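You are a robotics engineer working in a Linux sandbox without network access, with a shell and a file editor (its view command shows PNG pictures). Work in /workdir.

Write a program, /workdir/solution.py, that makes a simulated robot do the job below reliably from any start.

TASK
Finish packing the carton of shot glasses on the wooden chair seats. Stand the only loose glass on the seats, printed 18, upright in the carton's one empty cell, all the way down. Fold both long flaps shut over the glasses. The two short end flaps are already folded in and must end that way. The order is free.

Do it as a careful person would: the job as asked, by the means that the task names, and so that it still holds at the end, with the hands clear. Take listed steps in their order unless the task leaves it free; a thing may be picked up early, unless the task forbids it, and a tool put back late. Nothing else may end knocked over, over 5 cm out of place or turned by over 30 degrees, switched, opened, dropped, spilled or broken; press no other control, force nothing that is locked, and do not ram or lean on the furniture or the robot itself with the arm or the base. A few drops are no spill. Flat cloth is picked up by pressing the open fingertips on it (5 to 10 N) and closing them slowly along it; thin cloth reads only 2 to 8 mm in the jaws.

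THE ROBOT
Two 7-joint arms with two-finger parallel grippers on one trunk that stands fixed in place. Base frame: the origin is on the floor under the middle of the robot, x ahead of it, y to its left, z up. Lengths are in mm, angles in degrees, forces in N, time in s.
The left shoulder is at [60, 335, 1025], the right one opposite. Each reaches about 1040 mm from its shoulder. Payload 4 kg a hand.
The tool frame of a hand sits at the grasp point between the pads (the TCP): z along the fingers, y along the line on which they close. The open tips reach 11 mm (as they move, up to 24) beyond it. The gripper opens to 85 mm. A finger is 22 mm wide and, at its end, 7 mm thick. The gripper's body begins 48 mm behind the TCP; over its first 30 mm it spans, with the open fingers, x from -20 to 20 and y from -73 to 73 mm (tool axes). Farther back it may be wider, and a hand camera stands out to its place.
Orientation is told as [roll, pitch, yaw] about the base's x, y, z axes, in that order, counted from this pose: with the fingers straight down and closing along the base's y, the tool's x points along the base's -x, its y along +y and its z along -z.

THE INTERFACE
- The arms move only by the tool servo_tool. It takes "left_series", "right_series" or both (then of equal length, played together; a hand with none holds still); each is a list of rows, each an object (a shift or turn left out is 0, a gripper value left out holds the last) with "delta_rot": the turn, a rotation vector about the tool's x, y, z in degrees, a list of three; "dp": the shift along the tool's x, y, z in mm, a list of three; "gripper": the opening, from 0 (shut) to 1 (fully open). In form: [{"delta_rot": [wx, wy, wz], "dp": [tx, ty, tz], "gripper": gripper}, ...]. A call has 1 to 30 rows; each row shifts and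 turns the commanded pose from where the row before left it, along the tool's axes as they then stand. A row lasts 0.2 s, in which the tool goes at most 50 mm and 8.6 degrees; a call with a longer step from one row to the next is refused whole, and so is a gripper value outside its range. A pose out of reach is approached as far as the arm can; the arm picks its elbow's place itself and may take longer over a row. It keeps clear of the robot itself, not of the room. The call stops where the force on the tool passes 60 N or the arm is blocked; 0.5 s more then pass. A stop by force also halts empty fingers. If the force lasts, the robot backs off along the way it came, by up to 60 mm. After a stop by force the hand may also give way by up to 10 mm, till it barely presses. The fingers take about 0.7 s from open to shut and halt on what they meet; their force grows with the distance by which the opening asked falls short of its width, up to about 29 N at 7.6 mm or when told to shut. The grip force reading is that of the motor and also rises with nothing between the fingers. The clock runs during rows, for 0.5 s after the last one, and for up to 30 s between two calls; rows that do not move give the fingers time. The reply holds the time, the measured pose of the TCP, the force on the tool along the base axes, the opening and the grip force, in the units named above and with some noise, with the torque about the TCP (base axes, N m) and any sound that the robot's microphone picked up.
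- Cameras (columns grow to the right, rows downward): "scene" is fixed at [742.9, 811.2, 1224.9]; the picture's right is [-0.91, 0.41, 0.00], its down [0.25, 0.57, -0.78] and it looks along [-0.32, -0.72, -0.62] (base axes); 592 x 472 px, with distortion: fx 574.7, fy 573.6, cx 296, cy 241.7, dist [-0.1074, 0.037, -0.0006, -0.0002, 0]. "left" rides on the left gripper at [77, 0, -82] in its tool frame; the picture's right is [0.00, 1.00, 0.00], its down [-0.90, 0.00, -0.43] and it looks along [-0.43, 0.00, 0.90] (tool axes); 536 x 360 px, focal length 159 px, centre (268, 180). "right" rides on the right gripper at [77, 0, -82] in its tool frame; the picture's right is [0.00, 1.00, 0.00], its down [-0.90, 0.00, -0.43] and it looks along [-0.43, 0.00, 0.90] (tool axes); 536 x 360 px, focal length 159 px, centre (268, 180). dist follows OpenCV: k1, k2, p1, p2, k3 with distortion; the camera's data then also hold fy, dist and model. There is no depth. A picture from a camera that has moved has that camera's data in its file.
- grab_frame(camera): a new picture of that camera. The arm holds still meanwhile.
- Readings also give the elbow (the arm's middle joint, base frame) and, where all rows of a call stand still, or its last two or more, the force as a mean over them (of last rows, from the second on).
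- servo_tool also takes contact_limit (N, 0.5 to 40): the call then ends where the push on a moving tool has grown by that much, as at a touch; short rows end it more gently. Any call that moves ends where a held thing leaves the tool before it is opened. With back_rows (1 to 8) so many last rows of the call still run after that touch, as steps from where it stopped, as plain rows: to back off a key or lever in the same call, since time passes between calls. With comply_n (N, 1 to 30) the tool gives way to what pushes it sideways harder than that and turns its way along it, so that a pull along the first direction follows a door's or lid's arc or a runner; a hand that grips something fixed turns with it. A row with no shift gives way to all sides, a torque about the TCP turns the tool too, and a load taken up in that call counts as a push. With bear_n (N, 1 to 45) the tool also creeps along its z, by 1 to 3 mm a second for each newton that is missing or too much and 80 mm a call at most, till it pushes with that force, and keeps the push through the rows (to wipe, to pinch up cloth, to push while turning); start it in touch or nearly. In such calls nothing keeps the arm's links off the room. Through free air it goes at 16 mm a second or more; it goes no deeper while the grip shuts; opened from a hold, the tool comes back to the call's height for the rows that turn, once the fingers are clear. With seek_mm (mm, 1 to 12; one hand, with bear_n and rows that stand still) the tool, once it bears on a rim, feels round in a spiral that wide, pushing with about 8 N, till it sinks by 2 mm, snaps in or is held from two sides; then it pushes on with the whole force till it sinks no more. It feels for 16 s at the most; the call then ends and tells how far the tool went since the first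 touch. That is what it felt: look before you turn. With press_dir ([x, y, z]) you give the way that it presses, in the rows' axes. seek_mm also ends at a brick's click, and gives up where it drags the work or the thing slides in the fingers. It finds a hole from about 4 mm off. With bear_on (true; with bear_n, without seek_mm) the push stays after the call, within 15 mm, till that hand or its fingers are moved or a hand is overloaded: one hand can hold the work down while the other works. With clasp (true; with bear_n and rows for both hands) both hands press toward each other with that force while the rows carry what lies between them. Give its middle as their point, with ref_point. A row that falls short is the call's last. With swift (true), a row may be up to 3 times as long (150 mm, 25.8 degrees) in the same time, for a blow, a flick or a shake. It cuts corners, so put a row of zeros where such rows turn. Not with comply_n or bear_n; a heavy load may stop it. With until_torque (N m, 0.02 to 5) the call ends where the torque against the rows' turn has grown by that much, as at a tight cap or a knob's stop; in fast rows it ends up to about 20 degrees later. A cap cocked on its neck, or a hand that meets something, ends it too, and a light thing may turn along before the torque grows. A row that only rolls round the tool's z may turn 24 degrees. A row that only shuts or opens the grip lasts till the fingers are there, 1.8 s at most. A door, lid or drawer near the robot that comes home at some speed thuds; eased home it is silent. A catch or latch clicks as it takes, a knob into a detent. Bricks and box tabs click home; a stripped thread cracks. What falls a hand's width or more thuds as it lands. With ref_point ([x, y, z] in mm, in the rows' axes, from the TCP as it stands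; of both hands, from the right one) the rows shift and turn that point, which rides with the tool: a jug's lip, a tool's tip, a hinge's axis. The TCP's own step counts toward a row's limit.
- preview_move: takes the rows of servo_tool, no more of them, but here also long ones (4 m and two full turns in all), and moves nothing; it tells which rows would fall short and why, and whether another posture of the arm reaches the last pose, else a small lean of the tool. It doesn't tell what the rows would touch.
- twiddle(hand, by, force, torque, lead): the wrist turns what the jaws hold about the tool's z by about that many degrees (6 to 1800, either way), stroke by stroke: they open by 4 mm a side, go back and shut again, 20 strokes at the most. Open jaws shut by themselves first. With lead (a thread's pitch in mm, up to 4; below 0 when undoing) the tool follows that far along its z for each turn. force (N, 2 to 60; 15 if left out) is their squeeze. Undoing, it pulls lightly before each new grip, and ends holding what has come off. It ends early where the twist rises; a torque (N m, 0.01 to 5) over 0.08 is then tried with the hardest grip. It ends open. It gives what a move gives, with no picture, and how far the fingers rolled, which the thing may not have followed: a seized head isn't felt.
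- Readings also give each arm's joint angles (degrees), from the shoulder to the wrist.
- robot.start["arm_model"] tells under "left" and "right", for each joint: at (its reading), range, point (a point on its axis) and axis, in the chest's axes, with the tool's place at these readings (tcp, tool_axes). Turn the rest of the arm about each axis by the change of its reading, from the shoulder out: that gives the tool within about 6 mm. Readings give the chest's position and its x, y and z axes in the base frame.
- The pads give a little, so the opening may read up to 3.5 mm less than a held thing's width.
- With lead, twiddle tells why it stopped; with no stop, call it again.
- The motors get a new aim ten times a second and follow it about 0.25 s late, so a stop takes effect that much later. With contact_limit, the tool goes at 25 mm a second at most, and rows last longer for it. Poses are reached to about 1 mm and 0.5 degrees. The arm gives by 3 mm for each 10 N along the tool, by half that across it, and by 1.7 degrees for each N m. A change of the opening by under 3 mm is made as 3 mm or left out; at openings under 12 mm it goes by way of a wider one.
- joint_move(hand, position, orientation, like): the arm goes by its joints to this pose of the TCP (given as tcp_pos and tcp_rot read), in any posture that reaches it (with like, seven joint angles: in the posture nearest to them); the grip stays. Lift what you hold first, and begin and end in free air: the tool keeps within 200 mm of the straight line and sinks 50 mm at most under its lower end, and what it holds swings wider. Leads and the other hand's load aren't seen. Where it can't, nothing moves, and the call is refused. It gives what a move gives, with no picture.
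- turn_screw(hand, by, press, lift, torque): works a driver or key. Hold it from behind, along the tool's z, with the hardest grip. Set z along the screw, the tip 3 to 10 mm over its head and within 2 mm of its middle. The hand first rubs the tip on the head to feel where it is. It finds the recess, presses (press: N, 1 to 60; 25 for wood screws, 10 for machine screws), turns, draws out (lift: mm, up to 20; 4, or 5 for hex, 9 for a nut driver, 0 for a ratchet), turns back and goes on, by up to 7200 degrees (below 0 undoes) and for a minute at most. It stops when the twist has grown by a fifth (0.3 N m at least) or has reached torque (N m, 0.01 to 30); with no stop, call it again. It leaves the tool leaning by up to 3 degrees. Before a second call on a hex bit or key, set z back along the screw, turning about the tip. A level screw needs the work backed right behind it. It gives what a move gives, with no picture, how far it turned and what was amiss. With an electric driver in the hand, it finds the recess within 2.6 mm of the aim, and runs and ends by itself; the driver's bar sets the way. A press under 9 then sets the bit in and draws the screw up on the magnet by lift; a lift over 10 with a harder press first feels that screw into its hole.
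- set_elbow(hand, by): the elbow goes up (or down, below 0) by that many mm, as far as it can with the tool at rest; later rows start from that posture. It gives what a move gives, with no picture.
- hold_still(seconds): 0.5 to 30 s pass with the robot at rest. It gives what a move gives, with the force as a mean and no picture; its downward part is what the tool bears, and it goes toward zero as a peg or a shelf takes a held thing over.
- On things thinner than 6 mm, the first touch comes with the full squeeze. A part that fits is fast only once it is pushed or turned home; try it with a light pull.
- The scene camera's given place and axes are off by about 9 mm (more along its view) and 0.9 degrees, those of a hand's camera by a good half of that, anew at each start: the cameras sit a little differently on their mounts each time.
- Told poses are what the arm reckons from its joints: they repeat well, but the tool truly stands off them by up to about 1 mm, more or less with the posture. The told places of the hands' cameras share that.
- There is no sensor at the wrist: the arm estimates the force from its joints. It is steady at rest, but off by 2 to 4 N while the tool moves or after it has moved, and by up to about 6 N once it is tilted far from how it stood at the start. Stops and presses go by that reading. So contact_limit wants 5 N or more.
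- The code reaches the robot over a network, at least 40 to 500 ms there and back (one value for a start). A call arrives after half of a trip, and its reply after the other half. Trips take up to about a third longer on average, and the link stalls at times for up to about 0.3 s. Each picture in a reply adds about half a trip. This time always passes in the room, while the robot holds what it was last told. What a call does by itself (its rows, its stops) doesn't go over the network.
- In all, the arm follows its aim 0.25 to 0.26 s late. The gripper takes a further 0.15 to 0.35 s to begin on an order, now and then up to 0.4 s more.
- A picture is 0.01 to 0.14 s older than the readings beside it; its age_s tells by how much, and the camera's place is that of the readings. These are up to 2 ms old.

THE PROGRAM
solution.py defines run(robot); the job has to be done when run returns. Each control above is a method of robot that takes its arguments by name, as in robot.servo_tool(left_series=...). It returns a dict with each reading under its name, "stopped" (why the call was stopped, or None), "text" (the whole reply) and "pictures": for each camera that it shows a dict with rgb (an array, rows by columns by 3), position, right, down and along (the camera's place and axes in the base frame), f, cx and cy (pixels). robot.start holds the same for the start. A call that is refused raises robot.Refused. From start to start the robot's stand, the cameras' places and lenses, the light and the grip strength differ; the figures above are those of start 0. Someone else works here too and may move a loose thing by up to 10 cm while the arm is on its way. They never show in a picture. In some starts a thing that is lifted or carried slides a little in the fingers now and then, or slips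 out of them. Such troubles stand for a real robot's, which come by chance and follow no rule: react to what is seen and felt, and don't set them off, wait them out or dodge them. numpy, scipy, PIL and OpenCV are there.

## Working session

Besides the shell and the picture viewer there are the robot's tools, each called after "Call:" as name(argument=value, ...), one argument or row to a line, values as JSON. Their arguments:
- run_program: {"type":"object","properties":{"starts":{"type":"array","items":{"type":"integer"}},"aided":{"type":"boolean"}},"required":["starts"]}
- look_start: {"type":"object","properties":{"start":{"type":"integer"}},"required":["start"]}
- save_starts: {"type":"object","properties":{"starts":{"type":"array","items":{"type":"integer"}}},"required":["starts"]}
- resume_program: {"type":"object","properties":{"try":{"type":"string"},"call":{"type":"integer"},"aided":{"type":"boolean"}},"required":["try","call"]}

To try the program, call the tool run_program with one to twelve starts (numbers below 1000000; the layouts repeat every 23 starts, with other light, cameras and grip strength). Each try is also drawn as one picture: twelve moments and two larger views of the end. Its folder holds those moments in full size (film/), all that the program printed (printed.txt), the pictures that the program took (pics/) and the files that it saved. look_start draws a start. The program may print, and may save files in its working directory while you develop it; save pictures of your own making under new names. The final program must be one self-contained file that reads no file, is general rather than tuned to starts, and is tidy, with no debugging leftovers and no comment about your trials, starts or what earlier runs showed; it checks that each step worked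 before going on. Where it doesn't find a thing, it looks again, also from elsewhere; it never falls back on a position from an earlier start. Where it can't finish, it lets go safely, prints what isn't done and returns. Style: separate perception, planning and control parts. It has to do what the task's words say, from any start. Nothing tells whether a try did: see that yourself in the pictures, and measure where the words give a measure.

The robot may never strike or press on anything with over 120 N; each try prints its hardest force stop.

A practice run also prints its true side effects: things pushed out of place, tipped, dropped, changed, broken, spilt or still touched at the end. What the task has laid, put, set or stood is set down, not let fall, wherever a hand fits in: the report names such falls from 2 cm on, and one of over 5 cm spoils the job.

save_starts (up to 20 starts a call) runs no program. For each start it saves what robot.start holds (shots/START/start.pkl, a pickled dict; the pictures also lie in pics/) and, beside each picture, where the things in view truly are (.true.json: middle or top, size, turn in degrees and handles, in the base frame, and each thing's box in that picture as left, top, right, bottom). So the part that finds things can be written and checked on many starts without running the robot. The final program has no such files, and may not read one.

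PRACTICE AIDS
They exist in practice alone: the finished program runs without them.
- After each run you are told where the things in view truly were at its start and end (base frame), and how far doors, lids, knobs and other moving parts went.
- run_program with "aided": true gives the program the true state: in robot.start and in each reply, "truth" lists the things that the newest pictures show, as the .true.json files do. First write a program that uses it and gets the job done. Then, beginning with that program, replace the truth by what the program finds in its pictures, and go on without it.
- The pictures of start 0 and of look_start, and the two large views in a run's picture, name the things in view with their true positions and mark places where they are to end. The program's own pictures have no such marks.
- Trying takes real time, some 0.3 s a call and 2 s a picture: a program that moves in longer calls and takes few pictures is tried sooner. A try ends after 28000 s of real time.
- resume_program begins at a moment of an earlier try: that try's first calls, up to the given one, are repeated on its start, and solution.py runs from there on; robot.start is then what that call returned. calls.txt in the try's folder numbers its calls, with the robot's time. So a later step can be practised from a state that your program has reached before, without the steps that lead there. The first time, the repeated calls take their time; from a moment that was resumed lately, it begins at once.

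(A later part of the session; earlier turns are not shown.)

```bash
cd /workdir && cat dev/p0_head.py dev/p3_plan.py dev/p4_ctrl.py dev/p5_job.py
```

```text
"""Stand the loose shot glass in the carton's empty cell, then fold both long flaps shut.

Lengths are in mm and angles in degrees, in the robot's base frame unless said otherwise.
The parts are: geometry, perception, planning, control, and the job that joins them.
"""
from dataclasses import dataclass, replace

import cv2
import numpy as np
from scipy.optimize import least_squares
from scipy.spatial.transform import Rotation

# Sizes of the product. The carton's frame has its origin in the middle of its open top,
# x along the long flaps' hinges and z up.
GLASS_HEIGHT = 62.0
RIM_RADIUS = 24.7           # to the middle of the glass's wall
RIM_LINE_Z = -1.0           # the rim shows as a dark line this far from the glass's top
HALF_LENGTH, HALF_WIDTH, CARTON_HEIGHT = 112.0, 84.5, 69.0
CELL_PITCH = 55.0
DIVIDER_Z, PACKED_RIM_Z = -10.0, -4.0
END_FLAP_X = 71.0           # free edge of a folded end flap
HINGE_Y, HINGE_Z = 83.5, 1.0
WIDE_FLAP, NARROW_FLAP = 100.0, 66.5
OPEN_CELLS = [(i * CELL_PITCH, j * CELL_PITCH) for i in (-0.5, 0.5) for j in (-1, 0, 1)]

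UP = np.array([0.0, 0.0, 1.0])


class JobError(Exception):
    """A step failed and cannot be made good."""


# ======================================================================================
# Geometry
# ======================================================================================

def tool_axes(roll=0.0, pitch=0.0, yaw=0.0):
    """The tool's axes (as columns) at an orientation given as the robot tells it."""
    turn = Rotation.from_euler("xyz", [roll, pitch, yaw], degrees=True).as_matrix()
    return turn @ np.diag([-1.0, 1.0, -1.0])


def yaw_axes(yaw):
    return Rotation.from_euler("z", yaw, degrees=True).as_matrix()


def at_height(point, z):
    return np.array([point[0], point[1], z])


def apart(a, b):
    """Level distance between two points."""
    return float(np.hypot(a[0] - b[0], a[1] - b[1]))


@dataclass(frozen=True)
class Carton:
    top: np.ndarray
    yaw: float

    def to_base(self, local):
        return self.top + np.asarray(local, float) @ yaw_axes(self.yaw).T

    def to_local(self, point):
        return (np.asarray(point, float) - self.top) @ yaw_axes(self.yaw)

    @property
    def seat_z(self):
        return self.top[2] - CARTON_HEIGHT


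@dataclass(frozen=True)
class Flap:
    side: int               # +1 on the carton's left, -1 on its right
    width: float
    angle: float            # 0 is shut, 90 upright

    def point(self, along, radius, angle=None):
        """A point of the flap in the carton's frame, `radius` away from the hinge."""
        a = np.radians(self.angle if angle is None else angle)
        return np.array([along, self.side * (HINGE_Y - radius * np.cos(a)),
                         HINGE_Z + radius * np.sin(a)])


# ======================================================================================
# Planning
# ======================================================================================

FULL_OPENING = 85.0
HOLD, LET_GO, OVER_RIM = 25.0, 56.0, 44.0       # openings asked for at the glass
GRIP_DEPTH = 10.0           # the fingertips lie this far under the rim
HAND_HALF_WIDTH = 73.0
DIAGONAL = -45.0            # only across a cell's corners do the fingers clear the other glasses
MAX_SETTLE = 18.0           # the most that the glass may sink in its cell once it is let go


def tip_reach(opening):
    """How far the fingertips stand beyond the TCP; they advance as they close."""
    return float(np.interp(opening, [0, 28, 51, 64, 85], [24.0, 23.6, 20.8, 18.0, 11.0]))


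HOLD_REACH = tip_reach(2 * RIM_RADIUS)
RIM_UNDER_TCP = HOLD_REACH - GRIP_DEPTH


def pose_at(carton, local, yaw=0.0, roll=0.0, pitch=0.0):
    """A pose of the TCP given in the carton's frame."""
    return carton.to_base(local), tool_axes(roll, pitch, carton.yaw + yaw)


def rest_pose(carton, side):
    """High up on the hand's own side, clear of the carton and of the other hand's work."""
    return pose_at(carton, [-80, side * 240, 300])


def survey_poses(carton):
    """Views of the open carton. The turns and leans show how the camera sits on the hand;
    the first three look straight into the cells."""
    return [pose_at(carton, [40, 0, 160]),
            pose_at(carton, [10, -25, 135], DIAGONAL),
            pose_at(carton, [-10, -65, 145], -100),
            pose_at(carton, [-10, -10, 145], DIAGONAL, pitch=20),
            pose_at(carton, [-20, -10, 155], DIAGONAL, roll=22),
            pose_at(carton, [20, -50, 170], DIAGONAL, pitch=-18)]


def glass_lookouts(carton):
    """Views that between them cover the seats within the right hand's reach."""
    return [pose_at(carton, [-30, -205, 150], DIAGONAL),
            pose_at(carton, [-90, -290, 150]),
            pose_at(carton, [30, -170, 150]),
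            pose_at(carton, [-20, -40, 220])]


def carton_lookouts():
    """Views over the space in front of the robot, for when the carton doesn't show."""
    return [(np.array([x, y, 760.0]), tool_axes()) for x, y in ((480, -100), (480, 50), (400, -200))]


def flap_reach(flap):
    """How far the flap stands out from the carton's middle line, and how high."""
    _, y, z = flap.point(0, flap.width)
    return max(abs(y), HALF_WIDTH) if flap.angle > 90 else HALF_WIDTH, z


def lane(carton, flaps):
    """The spot on the seat, beside the right flap, where the hand goes up and down. Farther
    out it stays low, under whatever leans over the seat."""
    return carton.to_base([-45, -(flap_reach(flaps[-1])[0] + HAND_HALF_WIDTH + 20), -CARTON_HEIGHT])


def carry_height(carton, flaps):
    """The TCP's height at which a held glass clears the flaps."""
    highest = max(flap_reach(flap)[1] for flap in flaps.values())
    return carton.top[2] + highest + 20 + GLASS_HEIGHT + RIM_UNDER_TCP


def fold_path(carton, flap):
    """Poses that take the shut fingertips down behind a flap and round its hinge till it is
    nearly shut. The last is just over the shut flap."""
    radius = flap.width - 18
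    reach = tip_reach(0)

    def behind(angle):
        return flap.point(0, radius, angle) + [0, flap.side * 8 * np.sin(np.radians(angle)), reach + 2]

    out, high = flap_reach(flap)
    if flap.angle > 70:
        start = np.array([0, flap.side * (out + 35), max(high - 18, 8) + reach])
        angles = np.linspace(90, 6, 8)
    else:
        angles = np.linspace(flap.angle + 25, 6, 6)
        start = behind(angles[0])
    over = at_height(start, flap.width + reach + 20)
    return [pose_at(carton, point) for point in [over, start, *map(behind, angles)]]


# ======================================================================================
# Control
# ======================================================================================

ROW_TIME = 0.2
MAX_ROWS = 30
TOUCH_FORCE = 7.0


class Hand:
    """Moves one hand through poses of the base frame. The robot takes steps from the pose
    that it was last told, so that pose is kept track of here."""

    def __init__(self, robot, name):
        self.robot, self.name = robot, name
        self.reading = robot.start
        self.aim = self.position, self.axes

    @property
    def position(self):
        return np.array(self.reading[self.name + "_tcp_pos"], float)

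    @property
    def axes(self):
        return tool_axes(*self.reading[self.name + "_tcp_rot"])

    @property
    def opening(self):
        return self.reading[self.name + "_opening"]

    @property
    def tip_z(self):
        return self.position[2] - tip_reach(self.opening)

    def picture(self):
        return self.robot.grab_frame(camera=self.name)["pictures"][self.name]

    def miss(self, pose):
        """By how many mm and degrees the hand is off the pose."""
        turn = Rotation.from_matrix(pose[1].T @ self.axes).magnitude()
        return np.linalg.norm(self.position - pose[0]), np.degrees(turn)

    def _rows(self, poses, speed):
        """Rows through the poses, each with the pose that it leads to."""
        position, axes = self.aim
        for goal, goal_axes in poses:
            turn = Rotation.from_matrix(axes.T @ goal_axes).as_rotvec(degrees=True)
            count = int(max(1, np.ceil(np.linalg.norm(goal - position) / (speed * ROW_TIME)),
                            np.ceil(np.linalg.norm(turn) / 7.5)))
            shift = (goal - position) / count
            step = Rotation.from_rotvec(turn / count, degrees=True).as_matrix()
            for _ in range(count):
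                row = {"dp": (axes.T @ shift).tolist(), "delta_rot": (turn / count).tolist()}
                position, axes = position + shift, axes @ step
                yield row, (position, axes)

    def _send(self, rows, goal, **options):
        """Play the rows. True if they ran to their end and the hand is at the goal."""
        self.reading = self.robot.servo_tool(**{self.name + "_series": rows}, **options)
        distance, turn = self.miss(goal)
        arrived = not self.reading["stopped"] and distance < 2.5 and turn < 1.0
        trust = 0.3 if arrived else 1.0
        off = Rotation.from_matrix(goal[1].T @ self.axes).as_rotvec()
        self.aim = (goal[0] + trust * (self.position - goal[0]),
                    goal[1] @ Rotation.from_rotvec(trust * off).as_matrix())
        return arrived

    def follow(self, poses, speed, opening=None, **options):
        """Go through the poses. True unless the robot stopped the move."""
        steps = list(self._rows(poses, speed))
        if opening is not None:
            steps[0][0]["gripper"] = opening / FULL_OPENING
        for first in range(0, len(steps), MAX_ROWS):
            rows, goals = zip(*steps[first:first + MAX_ROWS])
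            self._send(list(rows), goals[-1], **options)
            if self.reading["stopped"]:
                return False
        return True

    def move(self, *poses, speed=180.0, opening=None, within=3.0):
        """Go through the poses in free air, and end `within` so many mm of the last."""
        for _ in range(3):
            if not self.follow(poses, speed, opening):
                raise Stopped(self.reading["stopped"])
            distance, turn = self.miss(poses[-1])
            if distance < within and turn < within / 2:
                return
            poses = poses[-1:]
        raise Stopped(f"the {self.name} hand stays {distance:.0f} mm short of its pose")

    def move_to_height(self, z, speed=120.0, opening=None):
        self.move((at_height(self.aim[0], z), self.aim[1]), speed=speed, opening=opening)

    def feel_down(self, pose, expected_z, speed=20.0):
        """Go gently down to the pose and stop at a touch. A stop above `expected_z` counts
        only if it comes twice at one height, since the force reading is noisy."""
        stopped_at = np.inf
        for _ in range(6):
            if self.follow([pose], speed, contact_limit=TOUCH_FORCE):
                return
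            if self.position[2] < expected_z or stopped_at - self.position[2] < 1.5:
                return
            stopped_at = self.position[2]
            self.follow([(self.aim[0] + 3 * UP, self.aim[1])], speed)

    def set_opening(self, opening):
        self._send([{"gripper": opening / FULL_OPENING}], self.aim)


class Stopped(JobError):
    """The robot ended a move early or could not reach its end."""


# ======================================================================================
# The job
# ======================================================================================

class Packing:
    def __init__(self, robot):
        self.robot = robot
        self.right, self.left = Hand(robot, "right"), Hand(robot, "left")
        self.mount = np.zeros(6)
        self.carton = self.flaps = self.cell = None
        self.to_do = ["the glass is not in its cell", "the long flaps are not both shut"]

    def look(self):
        return View(self.right.picture(), self.mount)

    def look_from(self, pose):
        self.right.move(pose, within=15.0)
        return self.look()

    # ---- The carton

    def spot_carton(self):
        """Find the carton roughly, from where the hands are or else from elsewhere."""
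        found = [search_carton(View(self.robot.start["pictures"][name])) for name in ("right", "left")]
        lookouts = carton_lookouts()
        while max(score for _, score in found) < 0.55:
            if not lookouts:
                raise JobError("the open carton was not found")
            found.append(search_carton(self.look_from(lookouts.pop(0))))
        self.carton = max(found, key=lambda match: match[1])[0]

    def survey(self):
        """Measure the carton, its flaps, its empty cell and the camera's mount."""
        self.left.move(rest_pose(self.carton, +1), within=15.0)
        for _ in range(3):
            views = [self.look_from(survey_poses(self.carton)[0])]
            carton, score = search_carton(views[0])
            if score < 0.5:
                continue
            views += [self.look_from(pose) for pose in survey_poses(carton)[1:]]
            self.carton, mount, share = fit_carton(views, carton, calibrate=True)
            views = [View(view.picture, mount) for view in views]
            self.cell = find_empty_cell(views[:3], self.carton)
            if share > 0.55 and self.cell is not None:
                self.mount = mount
                self.flaps = find_flaps(views, self.carton)
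                return
        raise JobError("the carton's empty cell could not be made out")

    def track_carton(self, view):
        """Bring the carton's place up to date. False if the view doesn't show it well."""
        guess, score = match_carton(view, self.carton.top, 120, [self.carton.top[2]],
                                    self.carton.yaw + np.arange(-24, 25, 3))
        if score < 0.35:
            return False
        carton, _, share = fit_carton([view], guess)
        if share < 0.35:
            return False
        if apart(carton.top, self.carton.top) > 2.5 or abs(carton.yaw - self.carton.yaw) > 1.5:
            self.carton = carton
        return True

    # ---- The glass

    @property
    def holding(self):
        return abs(self.right.opening - 2 * RIM_RADIUS) < 5 and self.right.reading["right_gripper_force"] > 5

    @property
    def grasp_z(self):
        return self.carton.seat_z + GLASS_HEIGHT + RIM_UNDER_TCP

    def over_seat(self, point, z):
        return at_height(point, z), tool_axes(yaw=self.carton.yaw)

    def leave_seat(self, z, speed=180.0):
        """From low over the seat, go to the lane and up it to that height."""
        hand, spot = self.right, lane(self.carton, self.flaps)
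        low = max(hand.position[2], self.grasp_z + (20 if self.holding else 30))
        hand.move((at_height(hand.aim[0], low), hand.aim[1]), self.over_seat(spot, low),
                  self.over_seat(spot, z), speed=speed, within=6.0)

    def seek_glass(self):
        """Find the loose glass from high up, and come down the lane to its height."""
        hand, spot = self.right, lane(self.carton, self.flaps)
        high = self.carton.top[2] + 150
        if hand.position[2] < high - 40:
            self.leave_seat(high)
        for pose in glass_lookouts(self.carton):
            rim = find_loose_glass(self.look_from(pose), self.carton, spot, 380)
            if rim is not None:
                hand.move(self.over_seat(spot, high), self.over_seat(spot, self.grasp_z + 35),
                          opening=FULL_OPENING)
                return rim
        raise JobError("no glass was found standing on the seats")

    def grasp(self, rim):
        """Close in on the glass, looking at every step, and take it by its rim. False if it
        was lost from sight or missed."""
        hand = self.right
        hand.move(self.over_seat(rim, self.grasp_z + 35), speed=120.0, opening=FULL_OPENING)
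        for _ in range(8):
            rim = find_loose_glass(self.look(), self.carton, hand.position, 150)
            if rim is None:
                hand.move_to_height(self.grasp_z + 35)
                return False
            off, is_down = apart(rim, hand.position), hand.position[2] < self.grasp_z + 2
            if is_down and off < 2.5:
                hand.set_opening(HOLD)
                if not self.holding:
                    hand.set_opening(FULL_OPENING)
                    hand.move_to_height(self.grasp_z + 35)
                return self.holding
            if off < 8:
                hand.feel_down(self.over_seat(rim, self.grasp_z), self.grasp_z)
            else:
                hand.move_to_height(self.grasp_z + 35)
                hand.move(self.over_seat(rim, self.grasp_z + 35), speed=120.0)
        hand.move_to_height(self.grasp_z + 35)
        return False

    def over_cell(self, z, offset=(0.0, 0.0, 0.0)):
        centre = self.carton.to_base([*self.cell, 0]) - offset
        return at_height(centre, z), tool_axes(yaw=self.carton.yaw + DIAGONAL)

    def carry(self):
        """Take the held glass over the flap to just above its cell."""
        high = carry_height(self.carton, self.flaps)
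        self.leave_seat(high, speed=100.0)
        self.right.move(self.over_cell(high), speed=130.0)
        if not self.track_carton(self.look()):
            raise JobError("the carton no longer shows where it was")
        self.right.move(self.over_cell(high), self.over_cell(self.entry_z), speed=100.0)

    @property
    def entry_z(self):
        return self.carton.top[2] + 12 + GLASS_HEIGHT + RIM_UNDER_TCP

    def held_offset(self):
        """Where the held glass's top is, from the TCP; as grasped if it doesn't show."""
        hand = self.right
        expected = hand.position - (RIM_UNDER_TCP - RIM_LINE_Z) * UP
        rim = find_held_rim(self.look(), expected, hand.axes)
        return (expected if rim is None else rim) - RIM_LINE_Z * UP - hand.position

    def insert(self, may_regrasp):
        """Lower the glass into its cell till the fingertips meet the divider, and let go.
        False if it is still held, because it sits badly in the fingers or meets something."""
        hand = self.right
        bottom_z = self.carton.top[2] + DIVIDER_Z + HOLD_REACH
        for trusted in (2.5, 8.0):
            offset = self.held_offset()
            settle = bottom_z + offset[2] - (self.carton.top[2] + PACKED_RIM_Z)
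            if may_regrasp and settle > MAX_SETTLE:
                return False
            offset[:2] *= min(1.0, trusted / max(np.hypot(*offset[:2]), 1e-6))
            hand.move(self.over_cell(self.entry_z - 5, offset), speed=40.0, within=1.5)
            hand.feel_down(self.over_cell(bottom_z - 4, offset), bottom_z + 2.5)
            if not self.holding:
                raise Stopped("the glass left the fingers")
            if hand.position[2] < bottom_z + 8:
                hand.set_opening(LET_GO)
                return True
            hand.move_to_height(self.entry_z, speed=40.0)
        return False

    def put_back(self):
        """Stand the held glass on the seat again and let go. Gives its place."""
        hand, spot = self.right, lane(self.carton, self.flaps)
        if self.carton.to_local(hand.position)[1] > self.carton.to_local(spot)[1] + 30:
            high = carry_height(self.carton, self.flaps)
            hand.move_to_height(high, speed=100.0)
            hand.move(self.over_seat(spot, high), speed=130.0)
        hand.move(self.over_seat(spot, self.grasp_z + 20), speed=100.0)
        hand.feel_down(self.over_seat(spot, self.grasp_z - 32), self.grasp_z - 30)
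        hand.set_opening(FULL_OPENING)
        hand.move_to_height(self.grasp_z + 35, speed=60.0)
        return spot

    def is_seated(self):
        """Feel with the fingertips that the glass's rim is as low as the others'."""
        hand = self.right
        rim_z = self.carton.top[2] + PACKED_RIM_Z
        touch_z = rim_z + tip_reach(OVER_RIM)
        hand.move_to_height(max(hand.position[2], touch_z + 25), speed=40.0)
        hand.move(self.over_cell(touch_z + 25), opening=OVER_RIM)
        hand.set_opening(OVER_RIM)
        hand.feel_down(self.over_cell(touch_z - 5), touch_z + 3, speed=12.0)
        felt = hand.tip_z - rim_z
        hand.move_to_height(self.entry_z + 40)
        return abs(felt) < 3.0

    def pack_glass(self):
        rim, regrasps = None, 2
        for _ in range(8):
            if rim is None:
                rim = self.seek_glass()
            if not self.grasp(rim):
                rim = None
                continue
            try:
                self.carry()
                if self.insert(may_regrasp=regrasps > 0):
                    break
                regrasps -= 1
                rim = self.put_back()
            except Stopped as stop:
                if self.holding:
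                    raise
                print(f"The glass slipped out ({stop}); looking for it.")
                rim = self.after_slip()
        else:
            raise JobError("the glass could not be brought to its cell")
        if not self.is_seated():
            raise JobError("the glass does not stand at the bottom of its cell")

    def after_slip(self):
        """Draw the empty fingers away from the fallen glass. Gives its place if it shows."""
        hand = self.right
        hand.move_to_height(max(hand.position[2], self.grasp_z + 35), opening=FULL_OPENING)
        hand.robot.hold_still(seconds=1.5)
        if hand.position[2] > self.carton.top[2] + 110:
            return None
        return find_loose_glass(self.look(), self.carton, hand.position, 150)

    # ---- The flaps

    def measure_flaps(self):
        views = [self.look_from(pose) for pose in survey_poses(self.carton)[1::-1]]
        self.track_carton(views[-1])
        self.flaps = {side: fit_flap(views, self.carton, side, flap.width)[0]
                      for side, flap in self.flaps.items()}

    def fold(self, hand, flap):
        """Push the flap shut and press it home. True if it was felt lying flat."""
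        over, *arc = fold_path(self.carton, flap)
        hand.move(over, opening=0.0)
        hand.move(*arc, speed=60.0)
        shut_z = self.carton.top[2] + HINGE_Z + 1
        touch_z = shut_z + tip_reach(0)
        hand.feel_down((at_height(arc[-1][0], touch_z - 4), arc[-1][1]), touch_z + 2.5, speed=10.0)
        felt = hand.tip_z - shut_z
        hand.move_to_height(over[0][2])
        return felt < 3.0

    def shut_flaps(self):
        self.measure_flaps()
        still_open = [-1, +1]
        for _ in range(3):
            flat = {}
            for side in still_open:
                if side > 0:
                    self.right.move(rest_pose(self.carton, -1), within=15.0)
                flat[side] = self.fold(self.left if side > 0 else self.right, self.flaps[side])
                if side > 0:
                    self.left.move(rest_pose(self.carton, +1), opening=FULL_OPENING, within=15.0)
            self.right.move_to_height(max(self.right.position[2], self.carton.top[2] + 140),
                                      opening=FULL_OPENING)
            self.measure_flaps()
            still_open = [side for side, flap in self.flaps.items()
                          if flap.angle > 12 or not flat.get(side, True)]
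            if not still_open:
                return
        raise JobError("a long flap does not stay shut")

    # ---- The whole

    def do(self):
        self.spot_carton()
        self.survey()
        self.pack_glass()
        self.to_do.pop(0)
        self.shut_flaps()
        self.to_do.pop(0)

    def withdraw(self):
        """Set down what is held and take both hands clear."""
        if self.flaps is None:
            return
        if self.holding:
            self.put_back()
        for side, hand in ((-1, self.right), (+1, self.left)):
            rest = rest_pose(self.carton, side)
            if side < 0 and self.carton.to_local(hand.position)[1] < -2 * HALF_WIDTH:
                self.leave_seat(rest[0][2])
            hand.move((at_height(hand.aim[0], rest[0][2]), hand.aim[1]), rest, within=15.0)


def run(robot):
    job = Packing(robot)
    for step in (job.do, job.withdraw):
        try:
            step()
        except (JobError, robot.Refused) as error:
            print(f"Stopped: {error}.")
    print("Not done: " + "; ".join(job.to_do) + "." if job.to_do
          else "Done: the glass stands in its cell and both long flaps are shut.")
```

```bash
cd /workdir && cat dev/p1_perc.py dev/p2_perc.py; cat dev/p9_dev.py build.sh rep.py
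```

```text
# ======================================================================================
# Perception
# ======================================================================================

class View:
    """A picture of a hand camera. `mount` corrects the camera's told place: a shift (mm)
    and a rotation vector (degrees), both along the camera's own axes."""

    def __init__(self, picture, mount=None):
        self.picture = picture
        self.rgb = picture["rgb"].astype(np.float32)
        self.shade = np.log(self.rgb @ np.float32([0.3, 0.55, 0.15]) + 12.0)
        self.mount = np.zeros(6) if mount is None else mount

    def camera(self, mount=None):
        """The camera's position and the matrix that takes rays to pixels."""
        mount = self.mount if mount is None else mount
        pic = self.picture
        axes = np.column_stack([pic["right"], pic["down"], pic["along"]])
        position = pic["position"] + axes @ mount[:3]
        axes = axes @ Rotation.from_rotvec(mount[3:], degrees=True).as_matrix()
        lens = np.array([[pic["f"], 0, pic["cx"] - 0.5], [0, pic["f"], pic["cy"] - 0.5], [0, 0, 1]])
        return position, lens @ axes.T

    def project(self, points, mount=None):
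        position, matrix = self.camera(mount)
        rays = (np.asarray(points, float) - position) @ matrix.T
        return rays[..., :2] / np.maximum(rays[..., 2:], 1.0)

    def mm_per_pixel(self, point):
        position, matrix = self.camera()
        return max(float(matrix[2] @ (point - position)), 1.0) / self.picture["f"]

    @staticmethod
    def sample(image, pixels):
        """Values of the image at the pixels; NaN outside of it."""
        grid = np.asarray(pixels, np.float32).reshape(-1, pixels.shape[-2], 2)
        values = cv2.remap(image, grid, None, cv2.INTER_CUBIC,
                           borderMode=cv2.BORDER_CONSTANT, borderValue=(np.nan,) * 3)
        return values.reshape(pixels.shape[:-1] + image.shape[2:])

    def from_above(self, image, centre, yaw, half, pitch):
        """The image laid on the level plane through `centre`, and a function that takes
        (row, column) of the result to the base frame. Rows run along the turned x."""
        axes = yaw_axes(yaw) * pitch
        count = int(half / pitch)
        corner = centre - count * (axes[:, 0] + axes[:, 1])
        position, matrix = self.camera()
        warp = matrix @ np.column_stack([axes[:, 1], axes[:, 0], corner - position])
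        plan = cv2.warpPerspective(image, warp, (2 * count + 1,) * 2,
                                   flags=cv2.INTER_LINEAR | cv2.WARP_INVERSE_MAP,
                                   borderMode=cv2.BORDER_CONSTANT, borderValue=(np.nan,) * 3)
        return plan, lambda row, col: corner + row * axes[:, 0] + col * axes[:, 1]


def measure_lines(view, strokes, sign, reach):
    """Seek thin lines, light (sign +1) or dark (-1), up to `reach` pixels beside short
    strokes, each given as a row of points. Gives, for each stroke, the pixel where its
    middle is seen, the normal there and the line's contrast."""
    pixels = view.project(strokes)
    middle = pixels[:, pixels.shape[1] // 2]
    tangent = pixels[:, -1] - pixels[:, 0]
    normal = tangent[:, ::-1] * [1, -1] / np.maximum(np.linalg.norm(tangent, axis=1), 1e-6)[:, None]
    step = 0.2
    side = int(round(max(1.9, 2.2 / view.mm_per_pixel(strokes.mean(axis=(0, 1)))) / step))
    offsets = np.arange(-int(reach / step) - side, int(reach / step) + side + 1) * step
    across = pixels[:, :, None] + offsets[:, None] * normal[:, None, None]
    profile = np.nan_to_num(sign * view.sample(view.shade, across).mean(axis=1), nan=9.0)
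    before, on, after = profile[:, :-2 * side], profile[:, side:-side], profile[:, 2 * side:]
    contrast = np.where(on < 9.0, on - np.maximum(before, after), -1.0)
    best = np.argmax(np.where(contrast > 0, 2 * on - before - after, contrast), axis=1)
    seen = middle + offsets[side:-side][best][:, None] * normal
    return seen, normal, contrast[np.arange(len(best)), best]


# ---- The carton ----------------------------------------------------------------------

def carton_pattern(pitch):
    """The open top as seen from above: light end flaps and divider over a dark inside."""
    x, y = np.meshgrid(np.arange(-int(108 / pitch), int(108 / pitch) + 1) * pitch,
                       np.arange(-int(66 / pitch), int(66 / pitch) + 1) * pitch, indexing="ij")
    to_wall = np.minimum(np.abs((x + CELL_PITCH / 2) % CELL_PITCH - CELL_PITCH / 2),
                         np.abs(np.abs(y) - CELL_PITCH / 2))
    inside = 0.8 * np.exp(-(to_wall / 2.5) ** 2)
    return np.where(np.abs(x) > END_FLAP_X, 1.0, inside).astype(np.float32)


def match_carton(view, centre, half, heights, yaws, pitch=2.5):
    """The best match of the carton's top within `half` of `centre`, and its score (to 1)."""
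    def fine(image):
        return cv2.GaussianBlur(image, (0, 0), 0.7) - cv2.GaussianBlur(image, (0, 0), 6.0 / pitch)

    pattern = carton_pattern(pitch)
    fine_pattern = fine(pattern)
    grain = np.random.default_rng(0)
    best, best_score = None, -1.0
    for z in heights:
        for yaw in yaws:
            plan, to_base = view.from_above(view.shade, at_height(centre, z), yaw,
                                            half + HALF_LENGTH, pitch)
            unseen = np.isnan(plan)
            plan[unseen] = view.shade.mean() + 0.2 * grain.standard_normal(unseen.sum())
            score = (cv2.matchTemplate(plan, pattern, cv2.TM_CCOEFF_NORMED)
                     + cv2.matchTemplate(fine(plan), fine_pattern, cv2.TM_CCOEFF_NORMED)) / 2
            row, col = np.unravel_index(np.argmax(score), score.shape)
            if score[row, col] > best_score:
                best_score = float(score[row, col])
                best = Carton(to_base(row + len(pattern) // 2, col + pattern.shape[1] // 2), yaw)
    return best, best_score


def search_carton(view):
    """Seek the carton all around under the camera."""
    camera = view.camera()[0]
    heights = camera[2] - np.geomspace(170, 520, 20)
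    rough, _ = match_carton(view, camera + [60, 0, 0], 400, heights, np.arange(-32, 33, 8), 4.0)
    return match_carton(view, rough.top, 40, rough.top[2] + np.arange(-24, 25, 6),
                        rough.yaw + np.arange(-6, 7, 2))


def divider_strokes():
    """Short pieces of the divider's top edges, in the carton's frame."""
    run = np.linspace(-5.0, 5.0, 7)
    strokes = []
    for x in (-CELL_PITCH, 0.0, CELL_PITCH):
        for y in (-66, -55, -44, -11, 0, 11, 44, 55, 66):
            strokes.append([(x, y + r, DIVIDER_Z) for r in run])
    for y in (-CELL_PITCH / 2, CELL_PITCH / 2):
        for x in (-44, -33, -22, -11, 11, 22, 33, 44):
            strokes.append([(x + r, y, DIVIDER_Z) for r in run])
    return np.array(strokes)


def fit_carton(views, guess, calibrate=False):
    """Fit the divider to its edges in the views. With `calibrate`, the camera's mount and
    the carton's height are fitted too, which takes views at several turns of the wrist.
    Gives the carton, the mount and the share of the edges that agree."""
    strokes = divider_strokes()
    middles = strokes[:, strokes.shape[1] // 2]
    spread = np.array([50, 50, 50, 10, 5, 5, 5, 0.6, 0.6, 0.6])
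    free = np.arange(10) if calibrate else np.array([0, 1, 3])
    first = np.r_[guess.top, guess.yaw, views[0].mount]

    def unpack(values):
        state = first.copy()
        state[free] = values
        return Carton(state[:3], float(state[3])), state[4:]

    def misses(values):
        carton, mount = unpack(values)
        return np.concatenate([
            ((view.project(carton.to_base(middles[good]), mount) - seen[good]) * normal[good]).sum(axis=1)
            for view, (seen, normal, good) in zip(views, found)])

    values = first[free]
    cartons = [match_carton(v, guess.top, 15, [guess.top[2]], [guess.yaw], 1.5)[0] for v in views]
    mount = views[0].mount
    for reach in (4.0, 2.5, 1.6):
        found = []
        for view, carton in zip(views, cartons):
            seen, normal, contrast = measure_lines(View(view.picture, mount),
                                                   carton.to_base(strokes), +1, reach)
            found.append((seen, normal, contrast > 0.06))
        values = least_squares(lambda v: np.r_[misses(v), (v - first[free]) / spread[free]],
                               values, loss="soft_l1", f_scale=0.5).x
        carton, mount = unpack(values)
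        cartons = [carton] * len(views)
    return carton, mount, np.sum(np.abs(misses(values)) < 1.0) / (len(strokes) * len(views))


# ---- Glasses -------------------------------------------------------------------------

def rim_strokes(count=36):
    angle = (np.arange(count)[:, None] + np.linspace(-0.5, 0.5, 5)) * 2 * np.pi / count
    return RIM_RADIUS * np.stack([np.cos(angle), np.sin(angle), 0 * angle], axis=-1)


def rim_map(view, centre, half, pitch):
    """For each place around `centre`, how fully a thin dark ring of the rim's size shows
    at that height (0 to 1), and the function that takes the map to the base frame."""
    margin = RIM_RADIUS + 8
    plan, to_base = view.from_above(view.shade, centre, 0.0, half + margin, pitch)
    side = max(2.2, 2.0 * view.mm_per_pixel(centre))
    size = plan.shape[::-1]

    def shifted(angle, radius):
        move = np.float32([[1, 0, radius * np.sin(angle) / pitch], [0, 1, radius * np.cos(angle) / pitch]])
        return cv2.warpAffine(plan, move, size, flags=cv2.INTER_LINEAR | cv2.WARP_INVERSE_MAP,
                              borderMode=cv2.BORDER_CONSTANT, borderValue=np.nan)

    angles = np.linspace(0, 2 * np.pi, 36, endpoint=False)
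    score = np.zeros_like(plan)
    for angle in angles:
        beside = np.minimum(shifted(angle, RIM_RADIUS - side), shifted(angle, RIM_RADIUS + side))
        score += np.clip(np.nan_to_num(beside - shifted(angle, RIM_RADIUS)) / 0.04, 0, 1)
    return score / len(angles), to_base


def fit_rim(views, guess, spread):
    """Fit the middle of a level rim, `spread` telling how far it may lie from the guess
    along each axis. Gives it and the share of the rim that agrees."""
    strokes = rim_strokes()
    middles = strokes[:, strokes.shape[1] // 2]

    def misses(centre):
        return np.concatenate([
            ((view.project(centre + middles[good]) - seen[good]) * normal[good]).sum(axis=1)
            for view, (seen, normal, good) in zip(views, found)])

    centre = guess
    for reach in (3.0, 2.0, 1.4):
        found = []
        for view in views:
            seen, normal, contrast = measure_lines(view, centre + strokes, -1, reach)
            found.append((seen, normal, contrast > 0.03))
        centre = least_squares(lambda c: np.r_[misses(c), 0.3 * (c - guess) / spread],
                               centre, loss="cauchy", f_scale=0.5).x
    return centre, np.sum(np.abs(misses(centre)) < 0.7) / (len(strokes) * len(views))


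def on_wood(view, rim):
    """The share of what shows in and around a rim that looks like the varnished seat."""
    ring = rim_strokes()[:, 2]
    colour = view.sample(view.rgb, view.project(rim + np.array([0.6 * ring, 1.3 * ring])))
    red, _, blue = np.moveaxis(np.nan_to_num(colour), -1, 0)
    return float(np.mean(((red > 1.7 * blue) & (red > 70)) | (red > 200)))


def find_loose_glass(view, carton, around, half):
    """The middle of the rim of a glass standing on the seat, or None."""
    centre = at_height(around, carton.seat_z + GLASS_HEIGHT + RIM_LINE_Z)
    pitch = float(np.clip(0.7 * view.mm_per_pixel(centre), 0.8, 1.3))
    score, to_base = rim_map(view, centre, half, pitch)
    for _ in range(25):
        row, col = np.unravel_index(np.argmax(score), score.shape)
        if score[row, col] < 0.58:
            break
        cv2.circle(score, (int(col), int(row)), int(20 / pitch), 0.0, -1)
        guess = to_base(row, col)
        x, y, _ = np.abs(carton.to_local(guess))
        if (x < HALF_LENGTH + 15 and y < HALF_WIDTH + 15) or on_wood(view, guess) < 0.45:
            continue
        rim, share = fit_rim([view], guess, np.array([10.0, 10.0, 0.1]))
        if share > 0.5:
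            return rim
    return None


def find_held_rim(view, expected, axes):
    """The middle of the held glass's rim, which may have slid along the pads, or None."""
    strokes = rim_strokes()
    best, best_score = None, 0.0
    for slide_z in np.arange(-27.0, 10.0, 1.0):
        for slide_x in np.arange(-7.0, 7.5, 1.0):
            centre = expected + axes @ [slide_x, 0.0, slide_z]
            contrast = measure_lines(view, centre + strokes, -1, 0.5)[2]
            score = np.clip(contrast / 0.08, 0, 1).mean() - 0.012 * abs(slide_x)
            if score > best_score:
                best, best_score = centre, score
    if best_score < 0.4:
        return None
    rim, share = fit_rim([view], best, np.full(3, 1.5))
    return rim if share > 0.4 else None


def chroma(view, points):
    """How red and how yellow the points show, whatever their brightness."""
    colour = view.sample(cv2.GaussianBlur(view.rgb, (0, 0), 1.0), view.project(points))
    red, green, blue = np.moveaxis(colour, -1, 0)
    return np.stack([red - green, green - blue], axis=-1) / (red + green + blue + 20)[..., None]


def level_patch(x, y, half_x, half_y, z):
    xs, ys = np.meshgrid(np.linspace(-half_x, half_x, 13), np.linspace(-half_y, half_y, 13))
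    return np.stack([x + xs, y + ys, np.full_like(xs, z)], axis=-1)


def find_empty_cell(views, carton):
    """The cell that shows bare card (a glass turns that grey and orange), or None."""
    patches = carton.to_base([level_patch(x, y, 19, 19, DIVIDER_Z) for x, y in OPEN_CELLS])
    tint = np.nanmean([chroma(view, patches) for view in views], axis=(0, 2, 3))
    bare = tint[:, 1] - tint[:, 0]
    second, first = np.argsort(bare)[-2:]
    return OPEN_CELLS[first] if bare[first] - bare[second] > 0.012 else None


# ---- Flaps ---------------------------------------------------------------------------

def flap_outline(flap, inset):
    """Points along a flap's three free edges, `inset` within them."""
    half = HALF_LENGTH - 1 - inset
    long_edge = [flap.point(x, flap.width - inset) for x in np.linspace(-100, 100, 20)]
    ends = [flap.point(end, r) for end in (-half, half)
            for r in np.linspace(0.3, 0.92, 10) * flap.width]
    return np.array(long_edge + ends)


def flap_scores(view, carton, flaps):
    """For each flap, how well the view bears it out (0 to 1): the colour changes across its
    outline, and its face is smooth card."""
    on = view.project(carton.to_base([flap_outline(flap, 0.0) for flap in flaps]))
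    inward = view.project(carton.to_base([flap_outline(flap, 2.5) for flap in flaps])) - on
    inward *= 1.5 / np.maximum(np.linalg.norm(inward, axis=-1, keepdims=True), 1e-6)
    log_rgb = np.log(view.rgb + 20)
    step = np.abs(view.sample(log_rgb, on + inward) - view.sample(log_rgb, on - inward)).max(axis=-1)
    outline = np.nan_to_num(np.clip(step / 0.4, 0, 1), nan=0.5).mean(axis=1)

    end_flaps = carton.to_base([level_patch(x, 0, 12, 50, 0) for x in (-92, 92)])
    card = np.nanmedian(chroma(view, end_flaps).reshape(-1, 2), axis=0)
    face = carton.to_base([[flap.point(x, r * flap.width) for x in np.linspace(-95, 95, 12)
                            for r in (0.3, 0.5, 0.7, 0.9)] for flap in flaps])
    soft = cv2.GaussianBlur(view.shade, (0, 0), 1.0)
    rough = cv2.blur(np.abs(soft - cv2.GaussianBlur(soft, (0, 0), 2.0)), (3, 3))
    roughness = view.sample(rough, view.project(face))
    is_card = (np.linalg.norm(chroma(view, face) - card, axis=-1) < 0.05) & (roughness < 0.03)
    return outline * np.where(np.isnan(roughness), 0.7, is_card).mean(axis=1)


def fit_flap(views, carton, side, width):
    """The flap at the angle that fits the views best, and its score."""
    flaps = [Flap(side, width, float(angle)) for angle in np.arange(0, 171, 1.5)]
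    scores = np.mean([flap_scores(view, carton, flaps) for view in views], axis=0)
    return flaps[int(np.argmax(scores))], float(scores.max())


def find_flaps(views, carton):
    """Both long flaps, by side; the wide one may be on either."""
    options = [{side: fit_flap(views, carton, side, WIDE_FLAP if side == wide else NARROW_FLAP)
                for side in (-1, 1)} for wide in (-1, 1)]
    best = max(options, key=lambda fits: sum(score for _, score in fits.values()))
    return {side: flap for side, (flap, _) in best.items()}




# DEV ONLY
import pickle, sys, functools
_run=run
def run(robot):
    log=[];f=open('trace.txt','w')
    class Spy:
        Refused=robot.Refused; start=robot.start
        def __getattr__(s,n):
            def call(**kw):
                r=getattr(robot,n)(**kw)
                fr=sys._getframe(1);names=[]
                while fr and len(names)<6: names.append(fr.f_code.co_name);fr=fr.f_back
                tag='<'.join(x for x in names if x not in('_send','follow','picture','<listcomp>','do','run','look'))
                log.append((n,tag,r)); h='left' if 'left_series' in kw else 'right'
                if n=='grab_frame': print(len(log),'pic',tag,file=f)
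                else: print(len(log),tag,r['time_s'],h[0],r[h+'_tcp_pos'],r[h+'_tcp_rot'],'F',r[h+'_force'],'o',r[h+'_opening'],r[h+'_gripper_force'],(r['stopped'] or '')[:80],[k for k in r if 'sound' in k or 'short' in k or 'heard' in k],file=f)
                f.flush(); return r
            return call
    def watch(fn):
        @functools.wraps(fn)
        def w(*a,**k):
            r=fn(*a,**k)
            with np.printoptions(precision=1,suppress=True): print('   =',fn.__name__,r,file=f)
            return r
        return w
    G=globals()
    for n in('search_carton','fit_carton','find_loose_glass','find_empty_cell','find_flaps'): G[n]=watch(G[n])
    for n in('held_offset','is_seated','fold','track_carton'): setattr(Packing,n,watch(getattr(Packing,n)))
    mf=Packing.measure_flaps
    def m(self): mf(self); print('   = flaps',self.flaps,file=f)
    Packing.measure_flaps=m
    try: _run(Spy())
    finally: pickle.dump(log,open('log.pkl','wb'))
#!/bin/bash
cd /workdir; cat dev/p0_head.py dev/p1_perc.py dev/p2_perc.py dev/p3_plan.py dev/p4_ctrl.py dev/p5_job.py > solution.py
[ "$1" = final ] || cat dev/p9_dev.py >> solution.py
python3 -m py_compile solution.py
import sys,glob,re
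for d in sorted(glob.glob(f'runs/{sys.argv[1]}_start*'),key=lambda s:int(s.split('start')[1])):
    t=open(d+'/trace.txt').read().split('\n')
    g=lambda k:[re.sub(r'\s+',' ',x.split(k)[1].strip()) for x in t if '= '+k in x]
    cal=re.search(r'top=array\(\[(.*?)\]\), yaw=(\S{5}).*float64\((.{4})',g('fit_carton')[0])
    fl=[re.findall(r'angle=([\d.]+)',x) for x in g('flaps')]
    ins=[re.search(r', ([\d.]+)\] \[',x).group(1) for x in t if 'feel_down<insert' in x]
    seat=[re.search(r', ([\d.]+)\] \[',x).group(1) for x in t if 'feel_down<is_seated' in x]
    print(d.split('/')[1],cal.groups(),'looks',len(g('find_loose_glass')),'none',g('find_loose_glass').count('None'),'held',g('held_offset'),'ins',ins,seat,fl[-1:], 'folds',len(g('fold')),'SLIP' if any('left the tool' in x for x in t) else '')
```

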